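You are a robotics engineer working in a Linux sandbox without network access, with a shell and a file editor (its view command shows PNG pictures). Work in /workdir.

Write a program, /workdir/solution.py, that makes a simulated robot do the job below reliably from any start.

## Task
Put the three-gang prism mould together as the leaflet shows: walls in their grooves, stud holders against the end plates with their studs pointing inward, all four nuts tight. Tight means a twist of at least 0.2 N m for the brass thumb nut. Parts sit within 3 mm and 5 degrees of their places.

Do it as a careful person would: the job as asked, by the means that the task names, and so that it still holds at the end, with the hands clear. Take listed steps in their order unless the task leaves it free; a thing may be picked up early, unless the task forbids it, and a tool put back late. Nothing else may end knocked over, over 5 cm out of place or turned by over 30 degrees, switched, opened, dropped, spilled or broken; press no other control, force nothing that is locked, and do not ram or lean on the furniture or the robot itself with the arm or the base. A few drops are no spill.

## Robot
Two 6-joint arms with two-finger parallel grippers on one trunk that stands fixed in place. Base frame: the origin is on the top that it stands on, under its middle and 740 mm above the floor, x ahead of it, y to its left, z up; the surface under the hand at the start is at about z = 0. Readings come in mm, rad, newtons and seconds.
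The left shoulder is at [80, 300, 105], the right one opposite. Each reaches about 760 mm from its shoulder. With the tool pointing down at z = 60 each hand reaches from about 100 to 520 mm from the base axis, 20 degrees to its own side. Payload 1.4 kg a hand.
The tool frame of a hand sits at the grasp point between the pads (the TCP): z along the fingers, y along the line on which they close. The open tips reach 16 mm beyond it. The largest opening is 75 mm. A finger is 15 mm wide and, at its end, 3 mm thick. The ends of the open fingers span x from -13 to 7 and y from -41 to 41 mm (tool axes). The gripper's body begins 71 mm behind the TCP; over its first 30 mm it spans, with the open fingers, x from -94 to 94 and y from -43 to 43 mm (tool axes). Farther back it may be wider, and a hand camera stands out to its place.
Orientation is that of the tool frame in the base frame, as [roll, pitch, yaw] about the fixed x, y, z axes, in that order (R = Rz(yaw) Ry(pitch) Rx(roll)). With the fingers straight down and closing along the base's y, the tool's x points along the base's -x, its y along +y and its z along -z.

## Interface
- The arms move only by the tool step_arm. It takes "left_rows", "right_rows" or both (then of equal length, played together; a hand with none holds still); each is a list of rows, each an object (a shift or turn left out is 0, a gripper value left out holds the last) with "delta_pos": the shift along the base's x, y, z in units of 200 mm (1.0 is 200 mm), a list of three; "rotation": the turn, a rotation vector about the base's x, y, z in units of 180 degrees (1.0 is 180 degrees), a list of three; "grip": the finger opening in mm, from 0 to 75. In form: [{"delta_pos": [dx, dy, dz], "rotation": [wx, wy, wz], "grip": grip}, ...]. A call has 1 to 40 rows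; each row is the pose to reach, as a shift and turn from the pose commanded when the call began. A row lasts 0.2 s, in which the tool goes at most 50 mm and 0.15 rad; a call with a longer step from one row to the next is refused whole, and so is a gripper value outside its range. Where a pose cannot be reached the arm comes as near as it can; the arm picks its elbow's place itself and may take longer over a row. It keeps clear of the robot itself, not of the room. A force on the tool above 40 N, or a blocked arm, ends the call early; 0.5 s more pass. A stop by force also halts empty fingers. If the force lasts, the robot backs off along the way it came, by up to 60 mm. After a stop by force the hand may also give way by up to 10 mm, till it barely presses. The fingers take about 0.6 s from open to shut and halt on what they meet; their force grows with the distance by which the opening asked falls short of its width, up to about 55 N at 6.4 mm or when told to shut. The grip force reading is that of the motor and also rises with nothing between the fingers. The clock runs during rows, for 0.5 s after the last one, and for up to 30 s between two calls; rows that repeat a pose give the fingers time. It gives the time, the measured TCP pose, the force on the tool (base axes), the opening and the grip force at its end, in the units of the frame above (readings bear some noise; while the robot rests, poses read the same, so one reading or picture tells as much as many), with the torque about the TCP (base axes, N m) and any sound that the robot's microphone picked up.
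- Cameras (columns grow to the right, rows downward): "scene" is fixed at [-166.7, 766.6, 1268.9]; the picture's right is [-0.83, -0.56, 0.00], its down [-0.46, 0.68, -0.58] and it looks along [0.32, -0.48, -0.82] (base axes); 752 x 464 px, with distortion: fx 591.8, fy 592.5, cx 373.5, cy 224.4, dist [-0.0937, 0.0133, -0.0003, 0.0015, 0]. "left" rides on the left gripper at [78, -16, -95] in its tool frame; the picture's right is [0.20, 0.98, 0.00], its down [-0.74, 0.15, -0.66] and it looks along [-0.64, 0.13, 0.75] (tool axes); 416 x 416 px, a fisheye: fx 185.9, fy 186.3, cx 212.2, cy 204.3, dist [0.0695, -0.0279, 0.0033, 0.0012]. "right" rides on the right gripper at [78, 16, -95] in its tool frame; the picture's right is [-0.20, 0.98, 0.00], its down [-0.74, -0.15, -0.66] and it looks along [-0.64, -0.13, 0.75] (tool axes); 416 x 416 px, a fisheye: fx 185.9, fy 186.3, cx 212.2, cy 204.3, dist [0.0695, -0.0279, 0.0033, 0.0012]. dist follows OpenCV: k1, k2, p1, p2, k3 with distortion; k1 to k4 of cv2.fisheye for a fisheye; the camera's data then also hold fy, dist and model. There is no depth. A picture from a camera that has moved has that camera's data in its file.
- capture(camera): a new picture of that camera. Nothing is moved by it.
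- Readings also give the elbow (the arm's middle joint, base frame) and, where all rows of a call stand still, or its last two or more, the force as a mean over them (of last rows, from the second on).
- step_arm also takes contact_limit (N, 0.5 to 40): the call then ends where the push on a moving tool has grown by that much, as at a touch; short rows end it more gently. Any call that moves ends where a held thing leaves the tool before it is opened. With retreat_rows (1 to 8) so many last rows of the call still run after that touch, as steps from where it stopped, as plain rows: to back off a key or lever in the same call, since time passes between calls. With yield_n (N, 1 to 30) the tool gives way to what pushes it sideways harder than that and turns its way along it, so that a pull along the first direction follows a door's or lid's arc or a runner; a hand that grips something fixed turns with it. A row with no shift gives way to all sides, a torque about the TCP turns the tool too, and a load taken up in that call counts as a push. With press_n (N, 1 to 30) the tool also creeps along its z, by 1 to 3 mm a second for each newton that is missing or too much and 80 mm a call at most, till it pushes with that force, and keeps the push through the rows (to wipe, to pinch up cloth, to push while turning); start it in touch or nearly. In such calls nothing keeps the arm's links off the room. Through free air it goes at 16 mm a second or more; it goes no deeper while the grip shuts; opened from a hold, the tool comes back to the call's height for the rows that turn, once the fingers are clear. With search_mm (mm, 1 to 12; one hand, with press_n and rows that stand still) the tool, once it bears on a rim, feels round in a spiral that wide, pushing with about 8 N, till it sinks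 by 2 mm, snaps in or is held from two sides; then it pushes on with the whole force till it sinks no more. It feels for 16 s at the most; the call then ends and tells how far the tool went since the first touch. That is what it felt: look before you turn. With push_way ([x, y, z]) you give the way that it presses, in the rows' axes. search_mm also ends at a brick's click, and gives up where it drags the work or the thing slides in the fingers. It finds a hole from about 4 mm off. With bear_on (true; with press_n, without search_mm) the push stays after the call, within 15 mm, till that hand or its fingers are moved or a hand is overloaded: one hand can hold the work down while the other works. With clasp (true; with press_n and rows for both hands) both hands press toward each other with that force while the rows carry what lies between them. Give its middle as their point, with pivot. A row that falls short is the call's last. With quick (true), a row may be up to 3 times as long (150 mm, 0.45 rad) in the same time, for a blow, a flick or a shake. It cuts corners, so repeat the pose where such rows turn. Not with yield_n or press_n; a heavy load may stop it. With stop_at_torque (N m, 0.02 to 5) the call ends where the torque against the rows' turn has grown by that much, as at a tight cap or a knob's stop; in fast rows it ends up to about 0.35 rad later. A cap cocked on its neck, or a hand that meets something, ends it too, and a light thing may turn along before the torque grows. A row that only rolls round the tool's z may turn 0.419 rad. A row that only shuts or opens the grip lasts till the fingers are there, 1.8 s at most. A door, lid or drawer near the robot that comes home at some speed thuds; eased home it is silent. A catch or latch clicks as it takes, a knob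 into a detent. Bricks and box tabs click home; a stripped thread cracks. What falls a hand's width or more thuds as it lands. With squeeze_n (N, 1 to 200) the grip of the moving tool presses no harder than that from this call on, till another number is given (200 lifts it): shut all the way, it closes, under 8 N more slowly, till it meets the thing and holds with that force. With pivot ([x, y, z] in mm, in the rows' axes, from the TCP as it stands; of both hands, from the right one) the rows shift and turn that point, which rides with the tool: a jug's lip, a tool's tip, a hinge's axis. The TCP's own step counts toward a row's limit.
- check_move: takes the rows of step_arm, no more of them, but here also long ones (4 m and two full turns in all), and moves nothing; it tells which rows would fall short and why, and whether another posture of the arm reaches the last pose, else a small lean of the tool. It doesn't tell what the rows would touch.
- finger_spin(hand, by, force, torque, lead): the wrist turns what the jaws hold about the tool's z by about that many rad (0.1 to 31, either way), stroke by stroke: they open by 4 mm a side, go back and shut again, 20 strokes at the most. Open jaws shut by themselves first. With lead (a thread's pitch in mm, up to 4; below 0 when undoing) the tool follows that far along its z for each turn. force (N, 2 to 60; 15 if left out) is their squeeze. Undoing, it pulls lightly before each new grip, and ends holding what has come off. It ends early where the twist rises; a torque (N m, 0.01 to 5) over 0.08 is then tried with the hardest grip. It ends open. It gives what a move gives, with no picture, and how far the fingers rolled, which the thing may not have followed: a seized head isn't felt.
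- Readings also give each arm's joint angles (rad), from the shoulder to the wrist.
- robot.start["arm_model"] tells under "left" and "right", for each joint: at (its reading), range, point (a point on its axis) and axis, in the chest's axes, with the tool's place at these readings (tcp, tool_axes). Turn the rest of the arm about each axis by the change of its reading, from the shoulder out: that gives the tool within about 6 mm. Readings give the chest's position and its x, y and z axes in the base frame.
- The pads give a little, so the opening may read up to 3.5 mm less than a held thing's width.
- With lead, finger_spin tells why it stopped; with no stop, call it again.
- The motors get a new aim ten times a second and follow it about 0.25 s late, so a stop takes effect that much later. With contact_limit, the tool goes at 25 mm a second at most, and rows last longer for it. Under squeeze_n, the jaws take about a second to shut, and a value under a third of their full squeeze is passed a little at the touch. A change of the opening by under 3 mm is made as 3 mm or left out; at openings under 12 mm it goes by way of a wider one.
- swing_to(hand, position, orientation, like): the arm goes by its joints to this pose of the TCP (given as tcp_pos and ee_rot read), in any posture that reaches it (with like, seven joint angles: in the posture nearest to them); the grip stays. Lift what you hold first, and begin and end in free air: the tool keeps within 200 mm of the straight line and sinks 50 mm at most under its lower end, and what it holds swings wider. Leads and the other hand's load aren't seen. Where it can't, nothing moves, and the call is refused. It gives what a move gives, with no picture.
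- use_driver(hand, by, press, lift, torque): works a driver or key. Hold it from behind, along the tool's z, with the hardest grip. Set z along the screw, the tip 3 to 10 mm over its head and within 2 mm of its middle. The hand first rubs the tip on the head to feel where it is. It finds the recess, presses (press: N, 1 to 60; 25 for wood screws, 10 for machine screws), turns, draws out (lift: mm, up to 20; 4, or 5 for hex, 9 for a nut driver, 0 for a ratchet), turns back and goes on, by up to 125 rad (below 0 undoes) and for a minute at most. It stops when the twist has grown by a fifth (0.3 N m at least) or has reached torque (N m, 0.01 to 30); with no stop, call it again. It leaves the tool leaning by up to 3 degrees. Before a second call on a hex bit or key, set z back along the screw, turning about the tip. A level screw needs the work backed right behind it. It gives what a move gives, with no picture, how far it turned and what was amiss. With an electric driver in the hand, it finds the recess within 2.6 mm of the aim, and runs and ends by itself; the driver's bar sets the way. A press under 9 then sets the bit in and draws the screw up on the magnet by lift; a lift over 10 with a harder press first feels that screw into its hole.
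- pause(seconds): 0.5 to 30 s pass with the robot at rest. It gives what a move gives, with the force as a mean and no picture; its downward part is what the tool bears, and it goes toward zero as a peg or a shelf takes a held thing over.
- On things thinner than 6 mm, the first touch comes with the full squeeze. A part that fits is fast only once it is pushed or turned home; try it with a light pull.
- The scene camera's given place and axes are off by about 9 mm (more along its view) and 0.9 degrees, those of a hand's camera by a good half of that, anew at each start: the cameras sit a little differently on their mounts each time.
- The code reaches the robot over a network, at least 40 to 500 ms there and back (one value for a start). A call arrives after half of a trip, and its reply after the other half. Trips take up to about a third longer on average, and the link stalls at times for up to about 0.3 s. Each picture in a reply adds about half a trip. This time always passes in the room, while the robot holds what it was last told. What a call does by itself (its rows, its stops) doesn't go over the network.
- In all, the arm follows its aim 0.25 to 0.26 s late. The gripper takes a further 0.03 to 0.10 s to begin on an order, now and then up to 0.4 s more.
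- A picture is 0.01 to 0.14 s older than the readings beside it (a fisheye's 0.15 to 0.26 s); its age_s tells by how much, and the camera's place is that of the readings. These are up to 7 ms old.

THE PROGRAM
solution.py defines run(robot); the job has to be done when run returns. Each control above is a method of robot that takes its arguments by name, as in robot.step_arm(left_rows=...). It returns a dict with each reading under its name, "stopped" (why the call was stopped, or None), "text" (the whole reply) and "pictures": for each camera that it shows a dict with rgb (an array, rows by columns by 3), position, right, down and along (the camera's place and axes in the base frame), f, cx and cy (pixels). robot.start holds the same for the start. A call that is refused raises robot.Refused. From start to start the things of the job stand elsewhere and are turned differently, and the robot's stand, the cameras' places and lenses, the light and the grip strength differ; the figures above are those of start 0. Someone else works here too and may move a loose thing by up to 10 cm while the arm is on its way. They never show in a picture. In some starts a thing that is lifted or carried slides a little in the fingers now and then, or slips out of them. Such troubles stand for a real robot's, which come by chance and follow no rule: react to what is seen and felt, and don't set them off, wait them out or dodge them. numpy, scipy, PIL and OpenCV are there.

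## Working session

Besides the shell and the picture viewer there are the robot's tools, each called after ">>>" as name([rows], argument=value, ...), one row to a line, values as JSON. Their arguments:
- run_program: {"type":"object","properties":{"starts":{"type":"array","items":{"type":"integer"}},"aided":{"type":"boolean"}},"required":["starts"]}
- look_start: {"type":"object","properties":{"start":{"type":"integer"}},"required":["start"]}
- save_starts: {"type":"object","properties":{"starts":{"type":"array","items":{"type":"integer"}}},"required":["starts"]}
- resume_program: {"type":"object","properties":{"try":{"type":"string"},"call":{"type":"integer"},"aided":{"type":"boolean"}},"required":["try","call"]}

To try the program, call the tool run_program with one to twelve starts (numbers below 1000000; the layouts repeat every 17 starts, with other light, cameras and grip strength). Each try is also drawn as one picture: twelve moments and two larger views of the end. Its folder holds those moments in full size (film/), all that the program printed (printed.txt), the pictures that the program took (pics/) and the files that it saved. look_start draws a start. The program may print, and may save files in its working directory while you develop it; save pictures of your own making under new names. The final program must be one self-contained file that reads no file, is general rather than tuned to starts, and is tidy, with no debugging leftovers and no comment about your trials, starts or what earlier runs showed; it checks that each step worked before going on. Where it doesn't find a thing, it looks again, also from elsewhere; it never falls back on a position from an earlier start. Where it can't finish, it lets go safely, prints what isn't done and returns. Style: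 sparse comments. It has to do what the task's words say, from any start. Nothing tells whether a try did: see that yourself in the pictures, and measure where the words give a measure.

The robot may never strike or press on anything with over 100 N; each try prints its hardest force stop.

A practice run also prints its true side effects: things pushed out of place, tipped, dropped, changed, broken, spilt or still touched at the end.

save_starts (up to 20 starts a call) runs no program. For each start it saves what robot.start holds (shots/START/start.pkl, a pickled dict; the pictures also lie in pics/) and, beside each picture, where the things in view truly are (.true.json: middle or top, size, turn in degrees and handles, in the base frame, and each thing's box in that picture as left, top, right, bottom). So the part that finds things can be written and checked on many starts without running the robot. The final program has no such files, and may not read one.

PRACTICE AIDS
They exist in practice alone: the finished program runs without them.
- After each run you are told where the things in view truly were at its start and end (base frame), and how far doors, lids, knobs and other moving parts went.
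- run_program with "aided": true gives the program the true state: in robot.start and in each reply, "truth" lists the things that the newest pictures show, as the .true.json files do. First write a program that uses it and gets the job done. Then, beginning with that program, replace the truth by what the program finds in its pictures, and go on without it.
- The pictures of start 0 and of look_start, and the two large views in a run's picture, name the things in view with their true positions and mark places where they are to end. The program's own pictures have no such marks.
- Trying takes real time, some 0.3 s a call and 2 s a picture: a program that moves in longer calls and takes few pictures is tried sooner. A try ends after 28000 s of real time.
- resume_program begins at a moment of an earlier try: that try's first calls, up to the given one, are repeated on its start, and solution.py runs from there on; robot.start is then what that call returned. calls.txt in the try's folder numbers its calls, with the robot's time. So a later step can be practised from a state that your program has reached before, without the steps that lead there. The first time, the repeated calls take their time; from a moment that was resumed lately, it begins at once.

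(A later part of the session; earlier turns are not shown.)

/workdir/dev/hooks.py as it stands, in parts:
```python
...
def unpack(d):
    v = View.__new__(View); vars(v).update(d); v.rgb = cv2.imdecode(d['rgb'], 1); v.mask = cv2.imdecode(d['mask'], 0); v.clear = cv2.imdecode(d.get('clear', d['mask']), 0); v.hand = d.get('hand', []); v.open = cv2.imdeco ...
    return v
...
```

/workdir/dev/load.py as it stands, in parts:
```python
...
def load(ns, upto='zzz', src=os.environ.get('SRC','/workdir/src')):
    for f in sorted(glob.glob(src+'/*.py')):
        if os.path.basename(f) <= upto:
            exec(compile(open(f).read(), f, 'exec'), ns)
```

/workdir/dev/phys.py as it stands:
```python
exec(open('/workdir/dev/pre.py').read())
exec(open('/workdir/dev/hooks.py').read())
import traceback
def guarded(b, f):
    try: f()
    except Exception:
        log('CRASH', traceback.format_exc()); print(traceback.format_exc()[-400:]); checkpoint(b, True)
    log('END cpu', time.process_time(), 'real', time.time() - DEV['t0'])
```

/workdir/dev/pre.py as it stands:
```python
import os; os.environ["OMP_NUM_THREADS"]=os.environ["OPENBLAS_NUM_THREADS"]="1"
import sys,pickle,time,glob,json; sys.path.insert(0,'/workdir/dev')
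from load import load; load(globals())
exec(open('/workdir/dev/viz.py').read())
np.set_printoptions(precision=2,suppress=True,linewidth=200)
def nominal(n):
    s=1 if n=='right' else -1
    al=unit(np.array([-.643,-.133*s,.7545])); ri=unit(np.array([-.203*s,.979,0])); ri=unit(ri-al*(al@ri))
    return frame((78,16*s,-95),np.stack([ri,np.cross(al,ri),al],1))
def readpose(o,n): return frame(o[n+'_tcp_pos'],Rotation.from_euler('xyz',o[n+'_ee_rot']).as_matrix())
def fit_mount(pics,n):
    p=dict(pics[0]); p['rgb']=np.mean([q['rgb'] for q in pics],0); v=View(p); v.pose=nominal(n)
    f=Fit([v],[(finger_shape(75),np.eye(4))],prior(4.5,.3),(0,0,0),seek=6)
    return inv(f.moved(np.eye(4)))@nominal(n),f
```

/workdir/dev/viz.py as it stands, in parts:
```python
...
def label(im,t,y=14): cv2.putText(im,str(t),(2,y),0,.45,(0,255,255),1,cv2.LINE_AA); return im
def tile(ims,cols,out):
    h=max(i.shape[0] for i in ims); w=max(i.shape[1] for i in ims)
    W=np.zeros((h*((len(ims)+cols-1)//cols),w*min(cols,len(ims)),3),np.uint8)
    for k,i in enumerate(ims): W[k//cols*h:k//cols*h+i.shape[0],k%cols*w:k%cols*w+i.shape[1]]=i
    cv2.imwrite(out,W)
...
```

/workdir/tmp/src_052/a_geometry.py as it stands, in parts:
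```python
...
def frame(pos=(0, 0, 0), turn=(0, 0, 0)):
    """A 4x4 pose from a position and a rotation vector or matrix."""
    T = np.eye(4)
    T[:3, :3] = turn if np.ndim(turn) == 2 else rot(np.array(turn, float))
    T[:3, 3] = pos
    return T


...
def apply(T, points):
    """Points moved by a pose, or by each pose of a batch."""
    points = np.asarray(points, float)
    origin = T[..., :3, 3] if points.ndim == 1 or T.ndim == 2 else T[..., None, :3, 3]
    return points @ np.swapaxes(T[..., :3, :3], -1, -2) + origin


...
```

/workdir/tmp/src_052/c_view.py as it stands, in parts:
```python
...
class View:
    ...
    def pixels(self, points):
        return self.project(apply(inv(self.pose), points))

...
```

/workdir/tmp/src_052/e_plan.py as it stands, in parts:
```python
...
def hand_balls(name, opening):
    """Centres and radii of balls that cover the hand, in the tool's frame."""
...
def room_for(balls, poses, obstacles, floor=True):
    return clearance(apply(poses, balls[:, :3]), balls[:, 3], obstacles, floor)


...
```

```bash
cd /workdir; awk '/PLAN nut/{p=1} p' runs/052_start88/log.txt | grep -E "PLAN|TROUBLE|RESULT|PULL|SNUG|TIGHTEN|nut height|STROKE|LOST|closed" | cut -c1-200 | awk '/STROKE/{n++; if(n%6) next} {print}' | head -150
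```

```text
[887 1989s] PLAN nut 2.94 left [158.78 -56.56   0.  ] [ 0.21  0.   -0.98] [346.52  11.37  60.  ] True [3.01 2.94 3.4  2.94]
[902 2022s] closed 24.40 53.40
[915 2049s] RESULT nut 0 [-0.31  0.58  7.36] [ 0.12  0.6  -0.23]
[917 2054s] PULL 0.28 [-4.5  3.6 -5.2] 9
[920 2059s] TIGHTEN left 2.09 [ 0.21  0.   -0.98]
[923 2068s] nut height [-0.02  0.09  6.65] 1.00 52.66
[926 2072s] nut height [-0.05 -0.05  6.68] 0.96 54.98
[943 2120s] nut height [-0.1   0.    4.96] 0.99 55.01
[945 2127s] STROKE 5 False 4.96 0.02 [-3.8  4.1 -1.9] 24.90 7
[961 2169s] nut height [-0.1  -0.06  3.34] 1.00 56.60
[966 2185s] STROKE 11 False 3.01 0.06 [-3.   3.   0.5] 24.60 7
[979 2218s] nut height [-0.09 -0.04  1.67] 0.98 56.59
[989 2240s] nut height [-0.06 -0.12  1.1 ] 0.96 54.95
[999 2256s] SNUG 0.38 [0.   0.23 0.33 0.32 0.39 0.38 0.43 0.47] -0.32 [ 1.4 -3.9  0.9] 24.40 53.10
[1001 2259s] PLAN nut 5.20 left [256.84 -17.79   0.  ] [ 0.41  0.   -0.91] [445.79  23.47  60.  ] True [5.22 6.79 5.2 ]
[1010 2279s] closed 24.90 52.80
[1014 2286s] TROUBLE stopped in row 5 (left hand): the held thing left the tool; the commanded pose is now the measured one
[1014 2286s] LOST nut [259.92 -16.29 111.12]
[1022 2306s] PLAN nut 6.72 left [ 228.6  -103.77    0.  ] [ 0.41  0.   -0.91] [445.79  23.47  60.  ] True [6.72 8.04  inf]
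[1034 2334s] closed 24.60 53.10
[1049 2363s] RESULT nut 0 [0.48 0.3  5.95] [-0.17 -0.03 -0.75]
[1051 2368s] PULL 0.15 [-11.3   5.8  -7.2] 7
[1054 2373s] TIGHTEN left 1.40 [ 0.41  0.   -0.91]
[1059 2382s] nut height [ 0.07 -0.18  5.37] 0.98 58.61
[1062 2386s] nut height [-0.01  0.15  5.7 ] 0.95 66.13
[1064 2392s] STROKE 0 False 5.70 0.08 [-4.8  1.6 -1.1] 24.90 5
[1080 2431s] nut height [-0.03  0.2   4.66] 0.96 63.42
[1085 2448s] STROKE 6 False 4.44 0.10 [-3.4 -0.9  0.2] 24.60 5
[1098 2477s] nut height [-0.03  0.18  3.5 ] 0.95 66.98
[1106 2500s] STROKE 12 False 3.06 0.08 [ 3.  -4.1  1.3] 24.90 5
[1116 2522s] nut height [-0.05  0.23  2.33] 0.98 63.55
[1127 2554s] STROKE 18 False 1.66 0.13 [-6.9  3.5  0.4] 25.20 5
[1134 2568s] nut height [-0.07  0.19  1.29] 0.89 65.09
[1148 2607s] STROKE 24 False 0.41 0.04 [-2.   0.3 -0.3] 25.20 5
[1152 2612s] nut height [-0.05  0.05  0.09] 0.94 65.79
[1158 2624s] nut height [-0.08  0.1   0.12] 0.95 66.11
[1167 2637s] SNUG 0.35 [0.   0.28 0.27 0.32 0.33 0.4  0.45] -0.29 [ 3.6 -4.8  1.5] 24.10 53.50
[1169 2641s] PLAN nut 2.44 right [ 256.82 -210.78    0.  ] [ 0.1   0.   -0.99] [ 369.53 -177.24   60.  ] True [2.44  inf]
[1180 2665s] closed 24.90 52.90
[1185 2672s] TROUBLE stopped in row 1 (right hand): the held thing left the tool; the commanded pose is now the measured one
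[1185 2672s] LOST nut [ 261.57 -205.74   81.6 ]
[1192 2688s] PLAN nut 3.79 right [ 153.2  -123.32    0.  ] [ 0.1   0.   -0.99] [ 369.53 -177.24   60.  ] True [3.79  inf]
[1202 2708s] closed 24.10 53.30
[1214 2732s] RESULT nut 0 [-0.53 -0.32 -3.62] [ 0.11 -0.51  0.19]
[1216 2737s] PULL 3.96 [-0.2 -0.7 -2.5] 10
[1230 2768s] RESULT nut 1 [-0.28 -0.29 -3.87] [-0.   -0.64  0.31]
[1232 2774s] PULL 4.45 [-0.1 -0.6 -2.5] 10
[1244 2802s] RESULT nut 2 [-0.14 -0.01 -3.87] [-0.03 -0.33  0.2 ]
[1246 2807s] PULL 5.24 [ 0.7  0.7 -1.8] 10
[1260 2838s] RESULT nut 3 [-0.08  0.12 -3.7 ] [-0.39 -0.83  0.33]
[1262 2844s] PULL 4.31 [ 0.7  0.8 -0.5] 10
[1263 2846s] TROUBLE a thumb nut does not catch its thread
[1275 2874s] PLAN nut 5.35 right [260.47 -58.     0.  ] [ 0.1   0.   -0.99] [ 369.53 -177.24   60.  ] True [5.35  inf]
[1285 2893s] closed 24.90 52.70
[1298 2918s] RESULT nut 0 [-0.27 -0.2  -3.78] [-0.37 -0.45  0.55]
[1300 2923s] PULL 5.80 [ 1.3  0.6 -1.8] 10
[1312 2951s] RESULT nut 1 [-0.12 -0.7  -4.05] [-0.21 -0.73  0.61]
[1314 2956s] PULL 4.56 [-0.7 -0.1 -2.5] 10
[1328 2988s] RESULT nut 2 [-0.26 -0.24 -5.03] [-0.3  -0.63  0.11]
[1330 2993s] PULL 4.54 [-1.2 -0.2 -2.5] 10
[1348 3031s] RESULT nut 3 [-1.23 -2.5   2.54] [-0.05 -0.35  0.23]
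[1350 3036s] PULL 5.18 [-1.1 -0.4 -1.9] 10
[1351 3038s] TROUBLE a thumb nut does not catch its thread
[1364 3065s] PLAN nut 9.08 right [ 294.36 -484.18    0.  ] [ 0.21  0.   -0.98] [ 369.53 -177.24   60.  ] True [9.08  inf]
[1374 3081s] closed 24.90 52.30
[1387 3109s] RESULT nut 0 [-1.53  0.08 -3.15] [-0.3  -0.22  0.06]
[1389 3115s] PULL 3.01 [-1.7  0.  -3. ] 10
[1401 3143s] RESULT nut 1 [-1.87  0.55 -3.42] [-0.27 -0.    0.06]
[1403 3148s] PULL 5.57 [-0.7 -0.3 -2.4] 10
[1415 3176s] RESULT nut 2 [-1.84  0.59 -2.2 ] [-0.37 -0.28  0.14]
[1417 3182s] PULL 5.21 [-0.3 -0.4 -2. ] 10
[1431 3213s] RESULT nut 3 [-1.22  1.05 -3.36] [-0.29 -0.09  0.14]
[1433 3219s] PULL 3.41 [-0.3 -0.1 -2.2] 10
[1434 3221s] TROUBLE a thumb nut does not catch its thread
[1446 3245s] PLAN nut 10.03 right [ 230.67 -480.72    0.  ] [ 0.1   0.   -0.99] [ 369.53 -177.24   60.  ] True [  inf 10.03]
[1456 3263s] closed 24.40 52.60
[1470 3293s] RESULT nut 0 [-0.48 -0.22 -5.37] [-0.41 -0.38  0.38]
[1472 3298s] PULL 3.66 [ 0.5  1.4 -2.8] 10
[1484 3326s] RESULT nut 1 [-0.48 -0.21 -2.96] [ 0.14 -0.81  0.52]
[1486 3332s] PULL 5.94 [ 3.   1.2 -1.6] 10
[1502 3367s] RESULT nut 2 [ 0.53  0.45 -2.99] [-0.09 -0.99  0.45]
[1504 3372s] PULL 5.75 [-3.2 -0.5 -3. ] 10
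[1516 3400s] RESULT nut 3 [-0.4  -0.09 -3.29] [-0.   -0.83  0.52]
[1518 3405s] PULL 5.96 [-1.2 -0.3 -2. ] 10
[1519 3407s] TROUBLE a thumb nut does not catch its thread
[1531 3432s] PLAN nut 7.81 right [ 200.87 -483.42    0.  ] [ 0.1   0.   -0.99] [ 369.53 -177.24   60.  ] True [7.81  inf]
[1545 3456s] closed 24.90 53.50
[1557 3483s] RESULT nut 0 [-0.23  0.13 -3.46] [-0.   -0.51  0.31]
[1559 3488s] PULL 2.35 [-0.1  0.5 -2.5] 10
[1562 3493s] TIGHTEN right 2.27 [ 0.1   0.   -0.99]
[1567 3505s] nut height [ 0.2  -0.15 -5.42] 0.90 50.41
[1570 3509s] nut height [ 0.05 -0.14 -5.15] 0.87 52.91
[1584 3555s] STROKE 4 False -6.59 0.05 [ 0.1 -0.1  0.5] 24.90 8
[1588 3561s] nut height [-0.23 -0.06 -5.24] 0.92 51.20
[1606 3612s] nut height [-0.41  0.03 -5.08] 0.92 51.79
[1608 3619s] STROKE 10 False -5.08 0.05 [-0.4  0.1 -1.5] 24.90 8
[1624 3663s] nut height [ 0.11 -0.11 -5.4 ] 0.88 52.86
[1629 3680s] STROKE 16 False -5.76 -0.03 [-1.6 -0.2  0.4] 24.90 8
[1642 3715s] nut height [-0.59  0.01 -5.35] 0.88 51.16
[1650 3742s] STROKE 22 False -6.07 0.04 [ 1.5  0.8 -0.7] 24.60 8
[1660 3767s] nut height [-0.2  -0.14 -5.89] 0.87 51.96
[1671 3802s] STROKE 28 False -6.97 -0.01 [3.6 1.8 1.4] 24.90 8
[1675 3815s] TROUBLE a thumb nut does not get tight
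[1680 3826s] TIGHTEN right 2.62 [ 0.31  0.   -0.95]
[1685 3837s] nut height [ 0.15 -0.2  -4.58] 0.89 53.43
[1688 3841s] nut height [-0.01 -0.15 -5.  ] 0.64 56.55
[1702 3889s] STROKE 4 False -6.66 -0.04 [-3.1 -2.2  0. ] 24.60 9
[1706 3895s] nut height [-0.27 -0.13 -4.65] 0.76 54.86
[1724 3949s] nut height [-0.32 -0.11 -4.77] 0.73 54.88
[1726 3956s] STROKE 10 False -4.77 -0.04 [-1.3 -1.5  0.4] 24.60 9
[1742 4001s] nut height [-0.4  -0.1  -4.75] 0.77 57.47
[1747 4016s] STROKE 16 False -5.16 0.07 [-2.6 -2.4 -0.1] 24.60 9
[1760 4051s] nut height [-0.36 -0.11 -5.42] 0.63 55.76
[1768 4076s] STROKE 22 False -6.25 0.05 [-2.1 -1.9  0. ] 24.60 9
[1778 4102s] nut height [-0.37 -0.12 -4.68] 0.71 54.84
[1781 4113s] TROUBLE a thumb nut does not get tight
[1786 4124s] TIGHTEN right 0.70 [ 0.  0. -1.]
[1791 4134s] nut height [ 0.09 -0.03 -3.59] 0.81 50.28
[1794 4138s] nut height [ 0.21 -0.09 -4.23] 0.90 51.50
[1795 4141s] TROUBLE the fingers missed a thumb nut
[1801 4152s] TIGHTEN right 2.62 [ 0.31  0.   -0.95]
[1804 4160s] nut height [ 0.07 -0.21 -4.2 ] 0.88 52.45
[1806 4163s] nut height [ 0.   -0.18 -4.61] 0.64 56.55
[1814 4190s] STROKE 2 False -5.45 0.04 [-0.9 -1.7  0.4] 24.60 9
[1824 4214s] nut height [-0.19 -0.08 -4.04] 0.71 56.58
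[1835 4251s] STROKE 8 False -5.29 0.04 [-1.9 -1.8  0.8] 24.60 9
[1842 4268s] nut height [-0.37 -0.11 -4.16] 0.74 55.64
[1856 4312s] STROKE 14 False -5.83 -0.09 [0.4 0.8 0.7] 24.60 9
[1860 4318s] nut height [-0.24 -0.11 -4.09] 0.76 55.65
[1878 4368s] nut height [-0.29 -0.1  -4.68] 0.64 55.77
[1880 4375s] STROKE 20 False -4.68 0.02 [-1.2 -1.7 -0.3] 24.60 9
[1896 4419s] nut height [-0.4  -0.1  -4.07] 0.69 56.54
[1899 4429s] TROUBLE a thumb nut does not get tight
[1904 4440s] TIGHTEN right 2.62 [ 0.41  0.   -0.91]
[1907 4448s] nut height [-0.03 -0.15 -3.31] 0.88 53.74
[1910 4453s] nut height [-0.16 -0.03 -4.19] 0.80 57.75
[1912 4459s] STROKE 0 False -4.19 0.10 [-3.5 -5.4  0.3] 24.60 9
[1928 4501s] nut height [-0.43 -0.01 -4.42] 0.83 57.72
[1933 4517s] STROKE 6 False -4.83 0.04 [-2.  -1.7 -0.3] 24.60 9
[1946 4552s] nut height [-0.3  -0.01 -4.4 ] 0.82 57.74
[1954 4579s] STROKE 12 False -5.23 0.09 [-4.2 -3.5 -0.4] 24.60 9
[1964 4605s] nut height [-0.29 -0.   -4.65] 0.76 57.76
[1975 4642s] STROKE 18 False -5.90 0.06 [ 1.1 -0.6  0.5] 24.60 9
[1982 4658s] nut height [-0.3   0.02 -4.56] 0.76 58.63
[1996 4703s] STROKE 24 False -6.22 0.04 [-2.4 -2.4  0.1] 24.60 9
[2000 4709s] nut height [-0.33  0.02 -4.55] 0.83 55.87
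[2003 4718s] TROUBLE a thumb nut does not get tight
[2008 4729s] TIGHTEN right 0.70 [ 0.  0. -1.]
[2013 4739s] nut height [-0.04  0.24 -4.67] 0.95 47.86
[2016 4744s] nut height [-0.24  0.7  -3.74] 0.79 51.46
```

```bash
cd /workdir; sed -n '/^\[1185 /,/^\[1214 /p' runs/052_start88/log.txt | cut -c1-200; ls runs/052_start88/dbg | awk '$0>="1185" && $0<"1216"'; ls runs/052_start88/ckpt | sort -n | tail -22 | tr '\n' ' '
```

```text
[1185 2672s] TEXT head pan, tilt: [-0.169, 1.007]
[1185 2672s] TROUBLE stopped in row 1 (right hand): the held thing left the tool; the commanded pose is now the measured one
[1185 2672s] CHECKPOINT 1185
[1185 2672s] LOST nut [ 261.57 -205.74   81.6 ]
[1186 2674s] TEXT head pan, tilt: [-0.169, 1.007]
[1186 2674s]   reach [ 0.94  0.14 -0.23  0.01 -0.15 -0.02]
[1186 2674s] route right 2 12.00 0
[1187 2679s] TEXT head pan, tilt: [-0.169, 1.007]
[1188 2679s] mould [-0.26 -2.54 -0.53] [ 0.47 -0.06 -0.12] 0.87 720.91
[1188 2679s] AUDIT [84. 50.] 0.00 20 [-0.05 -0.03 -0.  ] 0.80 48.83
[1188 2679s] AUDIT [84. -0.] 0.00 20 [ 0.37 -0.48  0.  ] 0.82 51.47
[1188 2679s] AUDIT [-84. -50.] 0.00 17 [ 0.01  1.01 -0.  ] 0.68 23.61
[1188 2679s] AUDIT [ 84. -50.] 0.00 20 [ 0.02 -0.46 -0.  ] 0.78 44.37
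[1188 2679s] AUDIT [-84.  -0.] 0.00 16 [-0.37 -0.5   0.01] 0.77 34.68
[1188 2679s] AUDIT [-84.  50.] 0.00 20 [ 0.1  -0.62  0.01] 0.81 49.83
[1188 2679s] route right 2 12.00 0
[1189 2683s] TEXT head pan, tilt: [-0.169, 1.007]
[1190 2683s] explore 9.98 17.00
[1190 2683s] route right 2 12.00 0
[1191 2688s] TEXT head pan, tilt: [-0.169, 1.007]
[1192 2688s] explore 5.81 6.26
[1192 2688s] found nut [ 153. -123.    0.]
[1192 2688s] weighed nut [0.88] 47.78 [ 153. -123.   -5.] 64 [-0. -0.  1.]
[1192 2688s] PLAN nut 3.79 right [ 153.2  -123.32    0.  ] [ 0.1   0.   -0.99] [ 369.53 -177.24   60.  ] True [3.79  inf]
[1193 2695s] TEXT head pan, tilt: [-0.169, 1.007]
[1193 2695s] route right 2 6.57 0
[1194 2698s] TEXT head pan, tilt: [-0.169, 1.007]
[1195 2698s] review nut True 1.00 [0.67] 50.58 [ 1.87  5.04 -1.87]
[1195 2698s] sight nut [ 0.08  0.08 -2.03] [ 0.03 -0.03  0.  ] 0.89 50.60
[1196 2700s] TEXT head pan, tilt: [-0.169, 1.007]
[1196 2700s]   reach [ 0.37 -0.66 -0.22  0.13 -0.24  0.05]
[1197 2700s] sight nut [ 0.42  0.44 -0.64] [-0.    0.04  0.  ] 0.88 51.91
[1198 2703s] TEXT head pan, tilt: [-0.169, 1.007]
[1199 2704s] TEXT head pan, tilt: [-0.169, 1.007]
[1200 2706s] TEXT head pan, tilt: [-0.169, 1.007]
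[1200 2706s]   reach [ 1.23 -0.11 -2.61  0.1  -0.29  0.15]
[1201 2706s] sight nut [-0.25  0.34  0.54] [ 0.06 -0.03 -0.  ] 0.91 52.92
[1201 2706s] before closing [ 0.97  0.21 -2.07]
[1202 2708s] TEXT head pan, tilt: [-0.169, 1.007]
[1202 2708s] closed 24.10 53.30
[1203 2711s] TEXT head pan, tilt: [-0.169, 1.007]
[1203 2711s]   reach [-0.63 -0.21  0.1   0.12 -0.25  0.07]
[1204 2711s] held [ 0.37 -0.16 -0.07 -0.1   0.02  0.01] 0.91 35.03 at [ 0.92 -0.   23.07]
[1204 2711s] route right 4 0.81 1
[1205 2714s] TEXT head pan, tilt: [-0.169, 1.007]
[1206 2717s] TEXT head pan, tilt: [-0.169, 1.007]
[1207 2717s] held [ 0.13 -0.03  0.2  -0.09 -0.14  0.01] 0.93 34.43 at [ 1.3  -0.12 23.  ]
[1207 2717s] mould [-1.02 -0.46 -1.14] [0.31 0.17 0.05] 0.81 320.49
[1207 2717s] OFFSET [-0.9   0.82 -0.6 ] [ 0.09  0.21 -0.28] [-3.7 -1.5 -2.3]
[1208 2720s] TEXT head pan, tilt: [-0.169, 1.007]
[1209 2720s] held [ 0.    0.04  0.01 -0.11 -0.11  0.01] 0.89 34.42 at [ 1.    0.   23.27]
[1209 2720s] mould [0.06 0.22 0.21] [ 0.05 -0.05 -0.01] 0.82 304.60
[1209 2720s] OFFSET [-0.34  1.21 16.03] [ 0.3  -0.09 -0.16] [2.1 2.  2. ]
[1210 2723s] TEXT head pan, tilt: [-0.169, 1.007]
[1211 2723s] held [ 0.26  0.01 -0.3  -0.12  0.    0.01] 0.91 35.02 at [ 0.96  0.08 23.28]
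[1211 2723s] mould [ 0.04  0.12 -0.32] [0.02 0.03 0.04] 0.85 305.36
[1211 2723s] OFFSET [-0.72 -0.69 12.71] [-0.07  0.18  0.06] [-0.8  0.5  1.2]
[1212 2730s] TEXT head pan, tilt: [-0.169, 1.007]
[1213 2732s] TEXT head pan, tilt: [-0.169, 1.007]
[1214 2732s] held [ 0.34 -0.07 -0.48 -0.02 -0.22  0.  ] 0.90 35.02 at [ 1.26  0.06 22.97]
1188_holder+++++.jpg
1188_holder+++++.pkl
1188_holder++++.jpg
1188_holder++++.pkl
1188_holder+++.jpg
1188_holder+++.pkl
1188_holder++.jpg
1188_holder++.pkl
1188_holder+.jpg
1188_holder+.pkl
1188_holder.jpg
1188_holder.pkl
1188_mould.jpg
1188_mould.pkl
1190_survey.jpg
1190_survey.pkl
1192_survey.jpg
1192_survey.pkl
1195_sight_nut.jpg
1195_sight_nut.pkl
1197_sight_nut.jpg
1197_sight_nut.pkl
1201_sight_nut.jpg
1201_sight_nut.pkl
1204_held_nut.jpg
1204_held_nut.pkl
1207_held_nut.jpg
1207_held_nut.pkl
1207_mould.jpg
1207_mould.pkl
1209_held_nut.jpg
1209_held_nut.pkl
1209_mould.jpg
1209_mould.pkl
1211_held_nut.jpg
1211_held_nut.pkl
1211_mould.jpg
1211_mould.pkl
1214_held_nut.jpg
1214_held_nut.pkl
1214_mould.jpg
1214_mould.pkl
831.pkl 834.pkl 857.pkl 884.pkl 887.pkl 920.pkl 1001.pkl 1014.pkl 1054.pkl 1169.pkl 1185.pkl 1263.pkl 1351.pkl 1434.pkl 1519.pkl 1562.pkl 1675.pkl 1781.pkl 1795.pkl 1899.pkl 2003.pkl 2017.pkl 
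```

```bash
cd /workdir; cat > tmp/n1.py <<'E'
exec(open('/workdir/dev/phys.py').read())
ims=[]
def crop(path,T=None,S=6,R=32):
    d=pickle.load(open(path,'rb')); v=unpack(d['view'])
    if T is None: T=d['fits'][0]['parts'][0][1]
    uv=v.pixels(apply(T,(0,0,8.)))
    im=cv2.getRectSubPix(v.rgb,(2*R,2*R),tuple(map(float,uv)))
    return label(up(im,S),os.path.basename(path)[:-4])
D='runs/052_start88/dbg/'
ims=[crop(D+'1192_survey.pkl',frame((153,-123,0)))]+[crop(D+n+'.pkl') for n in ('1195_sight_nut','1197_sight_nut','1201_sight_nut','1204_held_nut')]
ims+=[crop(p) for p in sorted(glob.glob(D+'11[78]*_nut.pkl'))[:5]]
tile(ims,5,'tmp/n1.jpg')
E
python3 tmp/n1.py
```

```text
(no output)
```

View /workdir/tmp/n1.jpg

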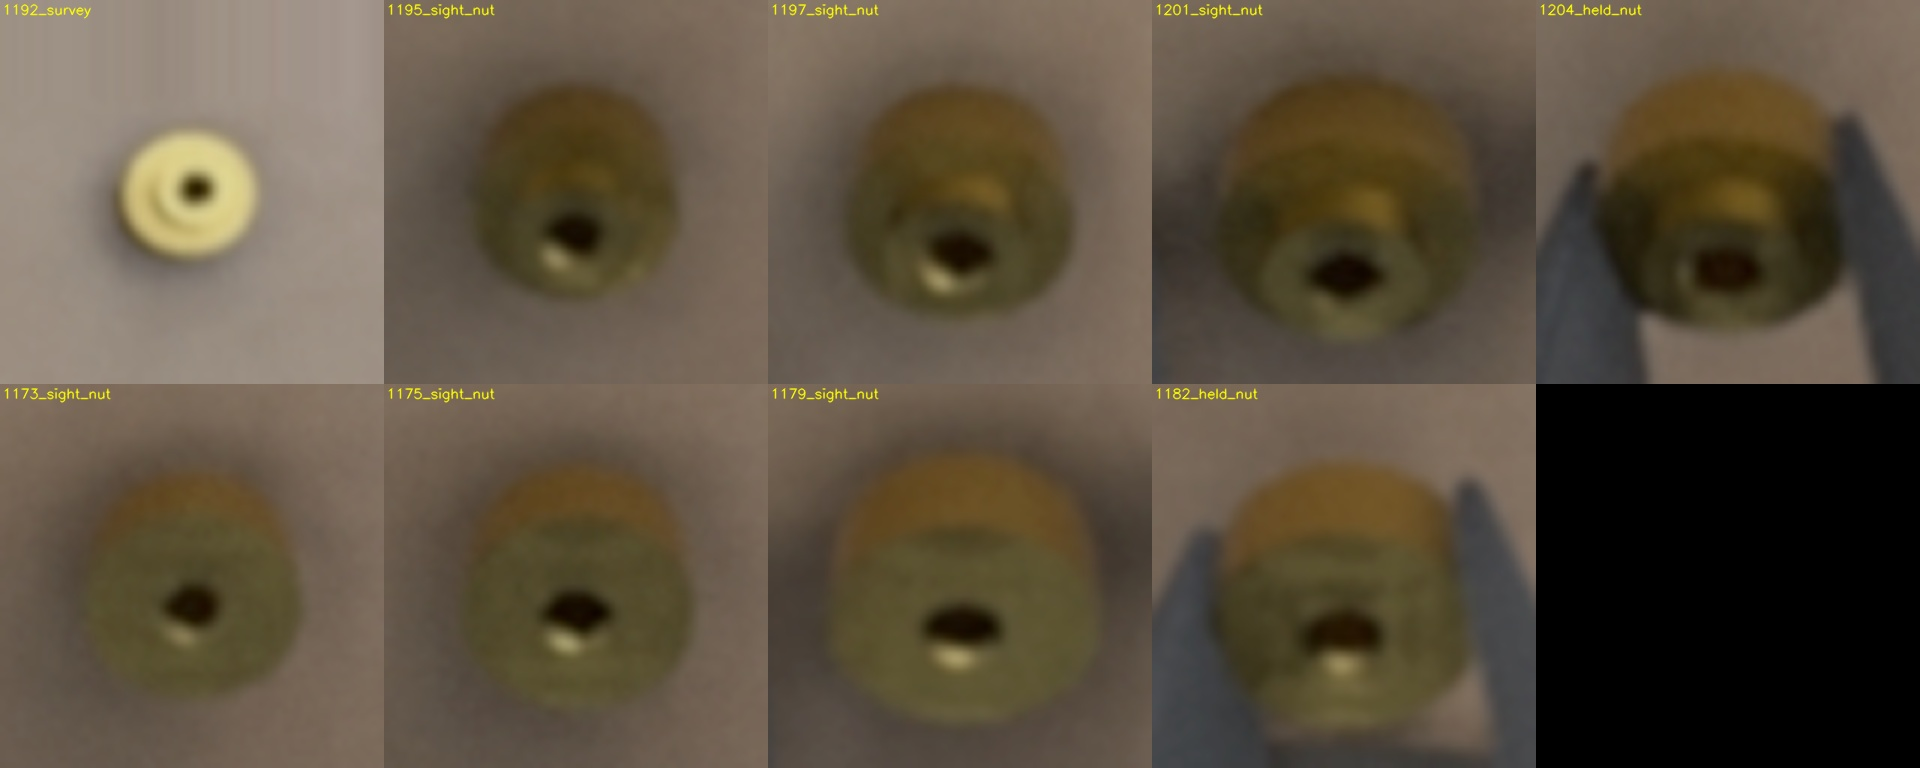

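```bash
cd /workdir; cat > tmp/n2.py <<'E'
exec(open('/workdir/dev/phys.py').read())
poly=np.array([(x,z) for x,_,z in FINGER_OUTLINE[:4]]+[(6.4,16.4),(6.4,-30)],np.float32)
seg=np.c_[np.zeros((22,2)),np.linspace(5.3,16,22)]
def overlap(g,d=(0,0)):
    P=apply(inv(g),seg)[:,[0,2]]+d
    return np.mean([cv2.pointPolygonTest(poly,tuple(map(float,p)),False)>0 for p in P])*10.7
def worst(g,r=2): return min(overlap(g,r*np.array([np.cos(a),np.sin(a)])) for a in np.arange(8)*np.pi/4)
def rest(a):
    R=rot(Y*a*DEG); pts=np.array([(x,0,z) for x,z in ((13,5.3),(13,16),(-13,5.3),(-13,16),(7.8,0),(-7.8,0))])
    return frame(-Z*(pts@R[2]).min(),R)
H=hand_balls('left',30)
clear=lambda T: room_for(H,T[None],[])[0]
if __name__=='__main__':
  K=KINDS['nut']
  for g,c,s in zip(K.grasps,K.costs,K.seating):
    print(s,'tilt %4.0f'%(np.arctan2(-g[0,2],-g[2,2])/DEG),'centre',apply(inv(g),(0,0,10.65))[[0,2]],'ov %.1f %.1f'%(overlap(g),worst(g)),'clear',np.array([clear(rest(a)@g) for a in (0,90,-90,180)]),'cost %.1f'%c)
  for a,b in ((0,90),(0,-90),(180,90),(180,-90)):
    out=[]
    for th in range(-180,180,2):
        R=rot(Y*th*DEG)@DOWN
        if max((rest(a)[:3,:3]@R)[2,2],(rest(b)[:3,:3]@R)[2,2])>-0.55: continue
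        for xc in np.arange(-12,8,1.):
            for zc in np.arange(8,20,1.):
                g=frame((0,0,10.65),R)@frame((-xc,0,-zc)); c=min(clear(rest(a)@g),clear(rest(b)@g))
                if c>-3: out.append((c,th,xc,zc,overlap(g),worst(g)))
    out=np.array(out)
    for lim in (-1,0,1,2,3):
        o=out[out[:,0]>lim]
        if len(o): print(a,b,lim,o[np.argmax(o[:,5]+0.1*o[:,4])])
E
python3 tmp/n2.py; grep "found nut" runs/052_start88/log.txt
```

```text
True tilt  -42 centre [3.59 9.98] ov 9.2 6.3 clear [   3.93  -15.11 -157.49 -248.26] cost 4.4
True tilt  -36 centre [ 3.25 10.47] ov 10.7 7.3 clear [   3.92  -25.72 -142.03 -258.74] cost 3.2
True tilt  -30 centre [ 2.78 10.81] ov 10.7 8.3 clear [   3.91  -36.01 -137.28 -266.94] cost 2.2
True tilt  -24 centre [ 2.22 10.98] ov 10.7 8.8 clear [   3.91  -47.37 -131.2  -272.76] cost 1.4
True tilt  -18 centre [ 1.61 10.96] ov 10.7 8.8 clear [   3.9   -58.27 -123.84 -276.14] cost 0.8
True tilt  -12 centre [ 1.01 10.75] ov 10.7 8.8 clear [   3.9   -68.58 -115.29 -277.04] cost 0.4
True tilt   -6 centre [ 0.46 10.34] ov 10.7 9.2 clear [   3.9   -78.19 -105.64 -275.46] cost 0.1
True tilt   -0 centre [0.   9.75] ov 10.7 9.7 clear [   3.9  -93.   -95.  -271.4] cost 0.0
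True tilt    6 centre [-0.44 10.2 ] ov 10.7 9.2 clear [   3.91 -114.81  -83.48 -266.12] cost 0.1
True tilt   12 centre [-0.95 10.48] ov 10.7 9.2 clear [   3.92 -135.91  -71.21 -258.47] cost 0.4
True tilt   18 centre [-1.49 10.58] ov 10.7 9.2 clear [   3.94 -156.05  -58.33 -248.54] cost 0.8
True tilt   24 centre [-2.  10.5] ov 10.7 9.2 clear [   3.95 -175.02  -44.97 -236.44] cost 1.4
True tilt   30 centre [-2.45 10.25] ov 10.7 9.2 clear [   3.96 -192.61  -31.28 -222.29] cost 2.2
True tilt   36 centre [-2.8   9.85] ov 10.7 9.2 clear [   3.98 -208.62  -17.42 -206.25] cost 3.2
True tilt   42 centre [-3.01  9.34] ov 10.7 9.7 clear [  -2.17 -222.88   -3.52 -188.5 ] cost 4.4
True tilt   48 centre [-3.34  9.01] ov 10.7 9.7 clear [ -12.97 -235.25    0.91 -169.63] cost 5.8
False tilt  -36 centre [ 7.07 15.73] ov 4.4 1.0 clear [  10.42  -25.72 -142.03 -265.24] cost 7.6
False tilt  -36 centre [ 9.5  13.97] ov 0.5 0.0 clear [  10.42  -28.72 -139.03 -265.24] cost 7.8
False tilt  -36 centre [11.92 12.2 ] ov 0.0 0.0 clear [  10.42  -31.72 -136.03 -265.24] cost 8.0
False tilt  -30 centre [ 6.03 16.44] ov 5.3 2.4 clear [  10.41  -36.01 -137.28 -273.44] cost 7.1
False tilt  -30 centre [ 8.63 14.94] ov 1.0 0.0 clear [  10.41  -39.01 -134.28 -273.44] cost 7.3
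False tilt  -30 centre [11.22 13.44] ov 0.0 0.0 clear [  10.41  -42.01 -131.28 -273.44] cost 7.5
False tilt  -24 centre [ 4.86 16.92] ov 4.9 2.9 clear [  10.41  -47.37 -131.2  -279.26] cost 6.7
False tilt  -24 centre [ 7.6 15.7] ov 2.4 0.0 clear [  10.41  -50.37 -128.2  -279.26] cost 6.9
False tilt  -24 centre [10.34 14.48] ov 0.0 0.0 clear [  10.41  -53.37 -125.2  -279.26] cost 7.1
False tilt  -18 centre [ 3.62 17.15] ov 4.4 2.4 clear [  10.4   -58.27 -123.84 -282.64] cost 6.4
False tilt  -18 centre [ 6.47 16.22] ov 5.3 0.0 clear [  10.4   -61.27 -120.84 -282.64] cost 6.6
False tilt  -18 centre [ 9.33 15.29] ov 0.0 0.0 clear [  10.4   -64.27 -117.84 -282.64] cost 6.8
False tilt  -12 centre [ 2.36 17.11] ov 4.9 2.9 clear [  10.4   -68.58 -115.29 -283.54] cost 6.2
False tilt  -12 centre [ 5.29 16.48] ov 5.3 1.5 clear [  10.4   -71.58 -112.29 -283.54] cost 6.4
False tilt  -12 centre [ 8.23 15.86] ov 0.0 0.0 clear [  10.4   -74.58 -109.29 -283.54] cost 6.6
False tilt   -6 centre [ 1.14 16.8 ] ov 4.9 2.9 clear [  10.4   -78.19 -105.64 -281.96] cost 6.0
False tilt   -6 centre [ 4.12 16.49] ov 5.3 3.4 clear [  10.4   -81.19 -102.64 -281.96] cost 6.2
False tilt   -6 centre [ 7.1  16.18] ov 0.0 0.0 clear [  10.4   -84.19  -99.64 -281.96] cost 6.4
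False tilt   42 centre [-1.59 15.99] ov 5.8 3.4 clear [   1.83 -228.38    1.98 -192.5 ] cost 8.5
False tilt   42 centre [-11.26   7.29] ov 6.8 5.3 clear [   1.83 -215.38  -11.02 -192.5 ] cost 8.7
False tilt  -48 centre [10.42  7.98] ov 0.0 0.0 clear [   3.19   -9.81 -170.86 -239.6 ] cost 9.2
False tilt  -48 centre [ 1.72 17.64] ov 3.4 0.5 clear [   3.19    3.19 -183.86 -239.6 ] cost 9.3
False tilt -105 centre [ 0.94 10.1 ] ov 10.7 8.8 clear [-122.21    5.4  -268.4   -71.  ] cost 6.3
False tilt  -90 centre [-0.15  8.9 ] ov 10.7 9.7 clear [ -97.5    5.4 -262.9 -100.5] cost 6.0
False tilt  -75 centre [-1.15  9.7 ] ov 10.7 10.7 clear [ -67.34    5.43 -245.29 -153.61] cost 6.3
False tilt  -75 centre [ 1.23 10.02] ov 10.2 8.3 clear [ -66.      5.4  -268.4  -127.21] cost 6.3
False tilt  -90 centre [0.15 8.9 ] ov 10.7 9.2 clear [ -95.5    5.4 -262.9 -102.5] cost 6.0
False tilt -105 centre [-0.86  9.77] ov 10.7 10.7 clear [-148.61    5.43 -245.29  -72.34] cost 6.3
0 90 -1 [ -0.69 -46.    -5.    12.    10.7    8.75]
0 90 0 [  0.   -46.    -5.    13.    10.21   7.3 ]
0 90 1 [  1.04 -48.     2.    15.     7.3    4.38]
0 90 2 [  2.23 -48.     1.    17.     4.38   1.46]
0 90 3 [  3.27 -48.     2.    18.     2.92   0.  ]
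0 -90 -1 [-1.   42.   -2.   12.   10.21  8.27]
0 -90 0 [ 0.34 42.   -2.   14.    8.27  5.84]
0 -90 1 [ 1.01 42.   -2.   15.    7.3   4.38]
0 -90 2 [ 2.35 42.   -2.   17.    4.38  1.95]
0 -90 3 [ 3.02 42.   -2.   18.    3.4   0.49]
180 90 -1 [  -0.55 -140.      1.     17.      4.38    1.95]
180 90 0 [   0.22 -140.      1.     18.      3.4     0.97]
180 90 1 [   1.05 -138.     -5.     19.      1.95    0.  ]
180 -90 -1 [ -0.77 132.     5.    16.     5.84   2.92]
180 -90 0 [  0.36 134.    -1.    17.     4.38   1.95]
180 -90 1 [  1.05 134.    -1.    18.     2.92   0.  ]
[94 250s] found nut [259. -15.   0.]
[94 250s] found nut [ 257. -209.    0.]
[94 250s] found nut [ 228. -103.    0.]
[94 250s] found nut [158. -57.   0.]
[774 1734s] found nut [260. -15.   0.]
[774 1734s] found nut [159. -57.   0.]
[774 1734s] found nut [ 229. -104.    0.]
[774 1734s] found nut [ 257. -211.    0.]
[1022 2306s] found nut [ 307. -111.    0.]
[1192 2688s] found nut [ 153. -123.    0.]
```

```bash
cd /workdir; ls; wc -l src/*.py; diff -rq src tmp/src_052
```

```text
dev
pics
runs
shots
solution.py
src
start0
tmp
   169 src/a_geometry.py
   179 src/b_shapes.py
   297 src/c_view.py
   151 src/cc_hunt.py
   219 src/d_arm.py
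   194 src/e_plan.py
   229 src/f_bench.py
   346 src/fa_survey.py
   443 src/g_handle.py
   414 src/h_job.py
  2641 total
```

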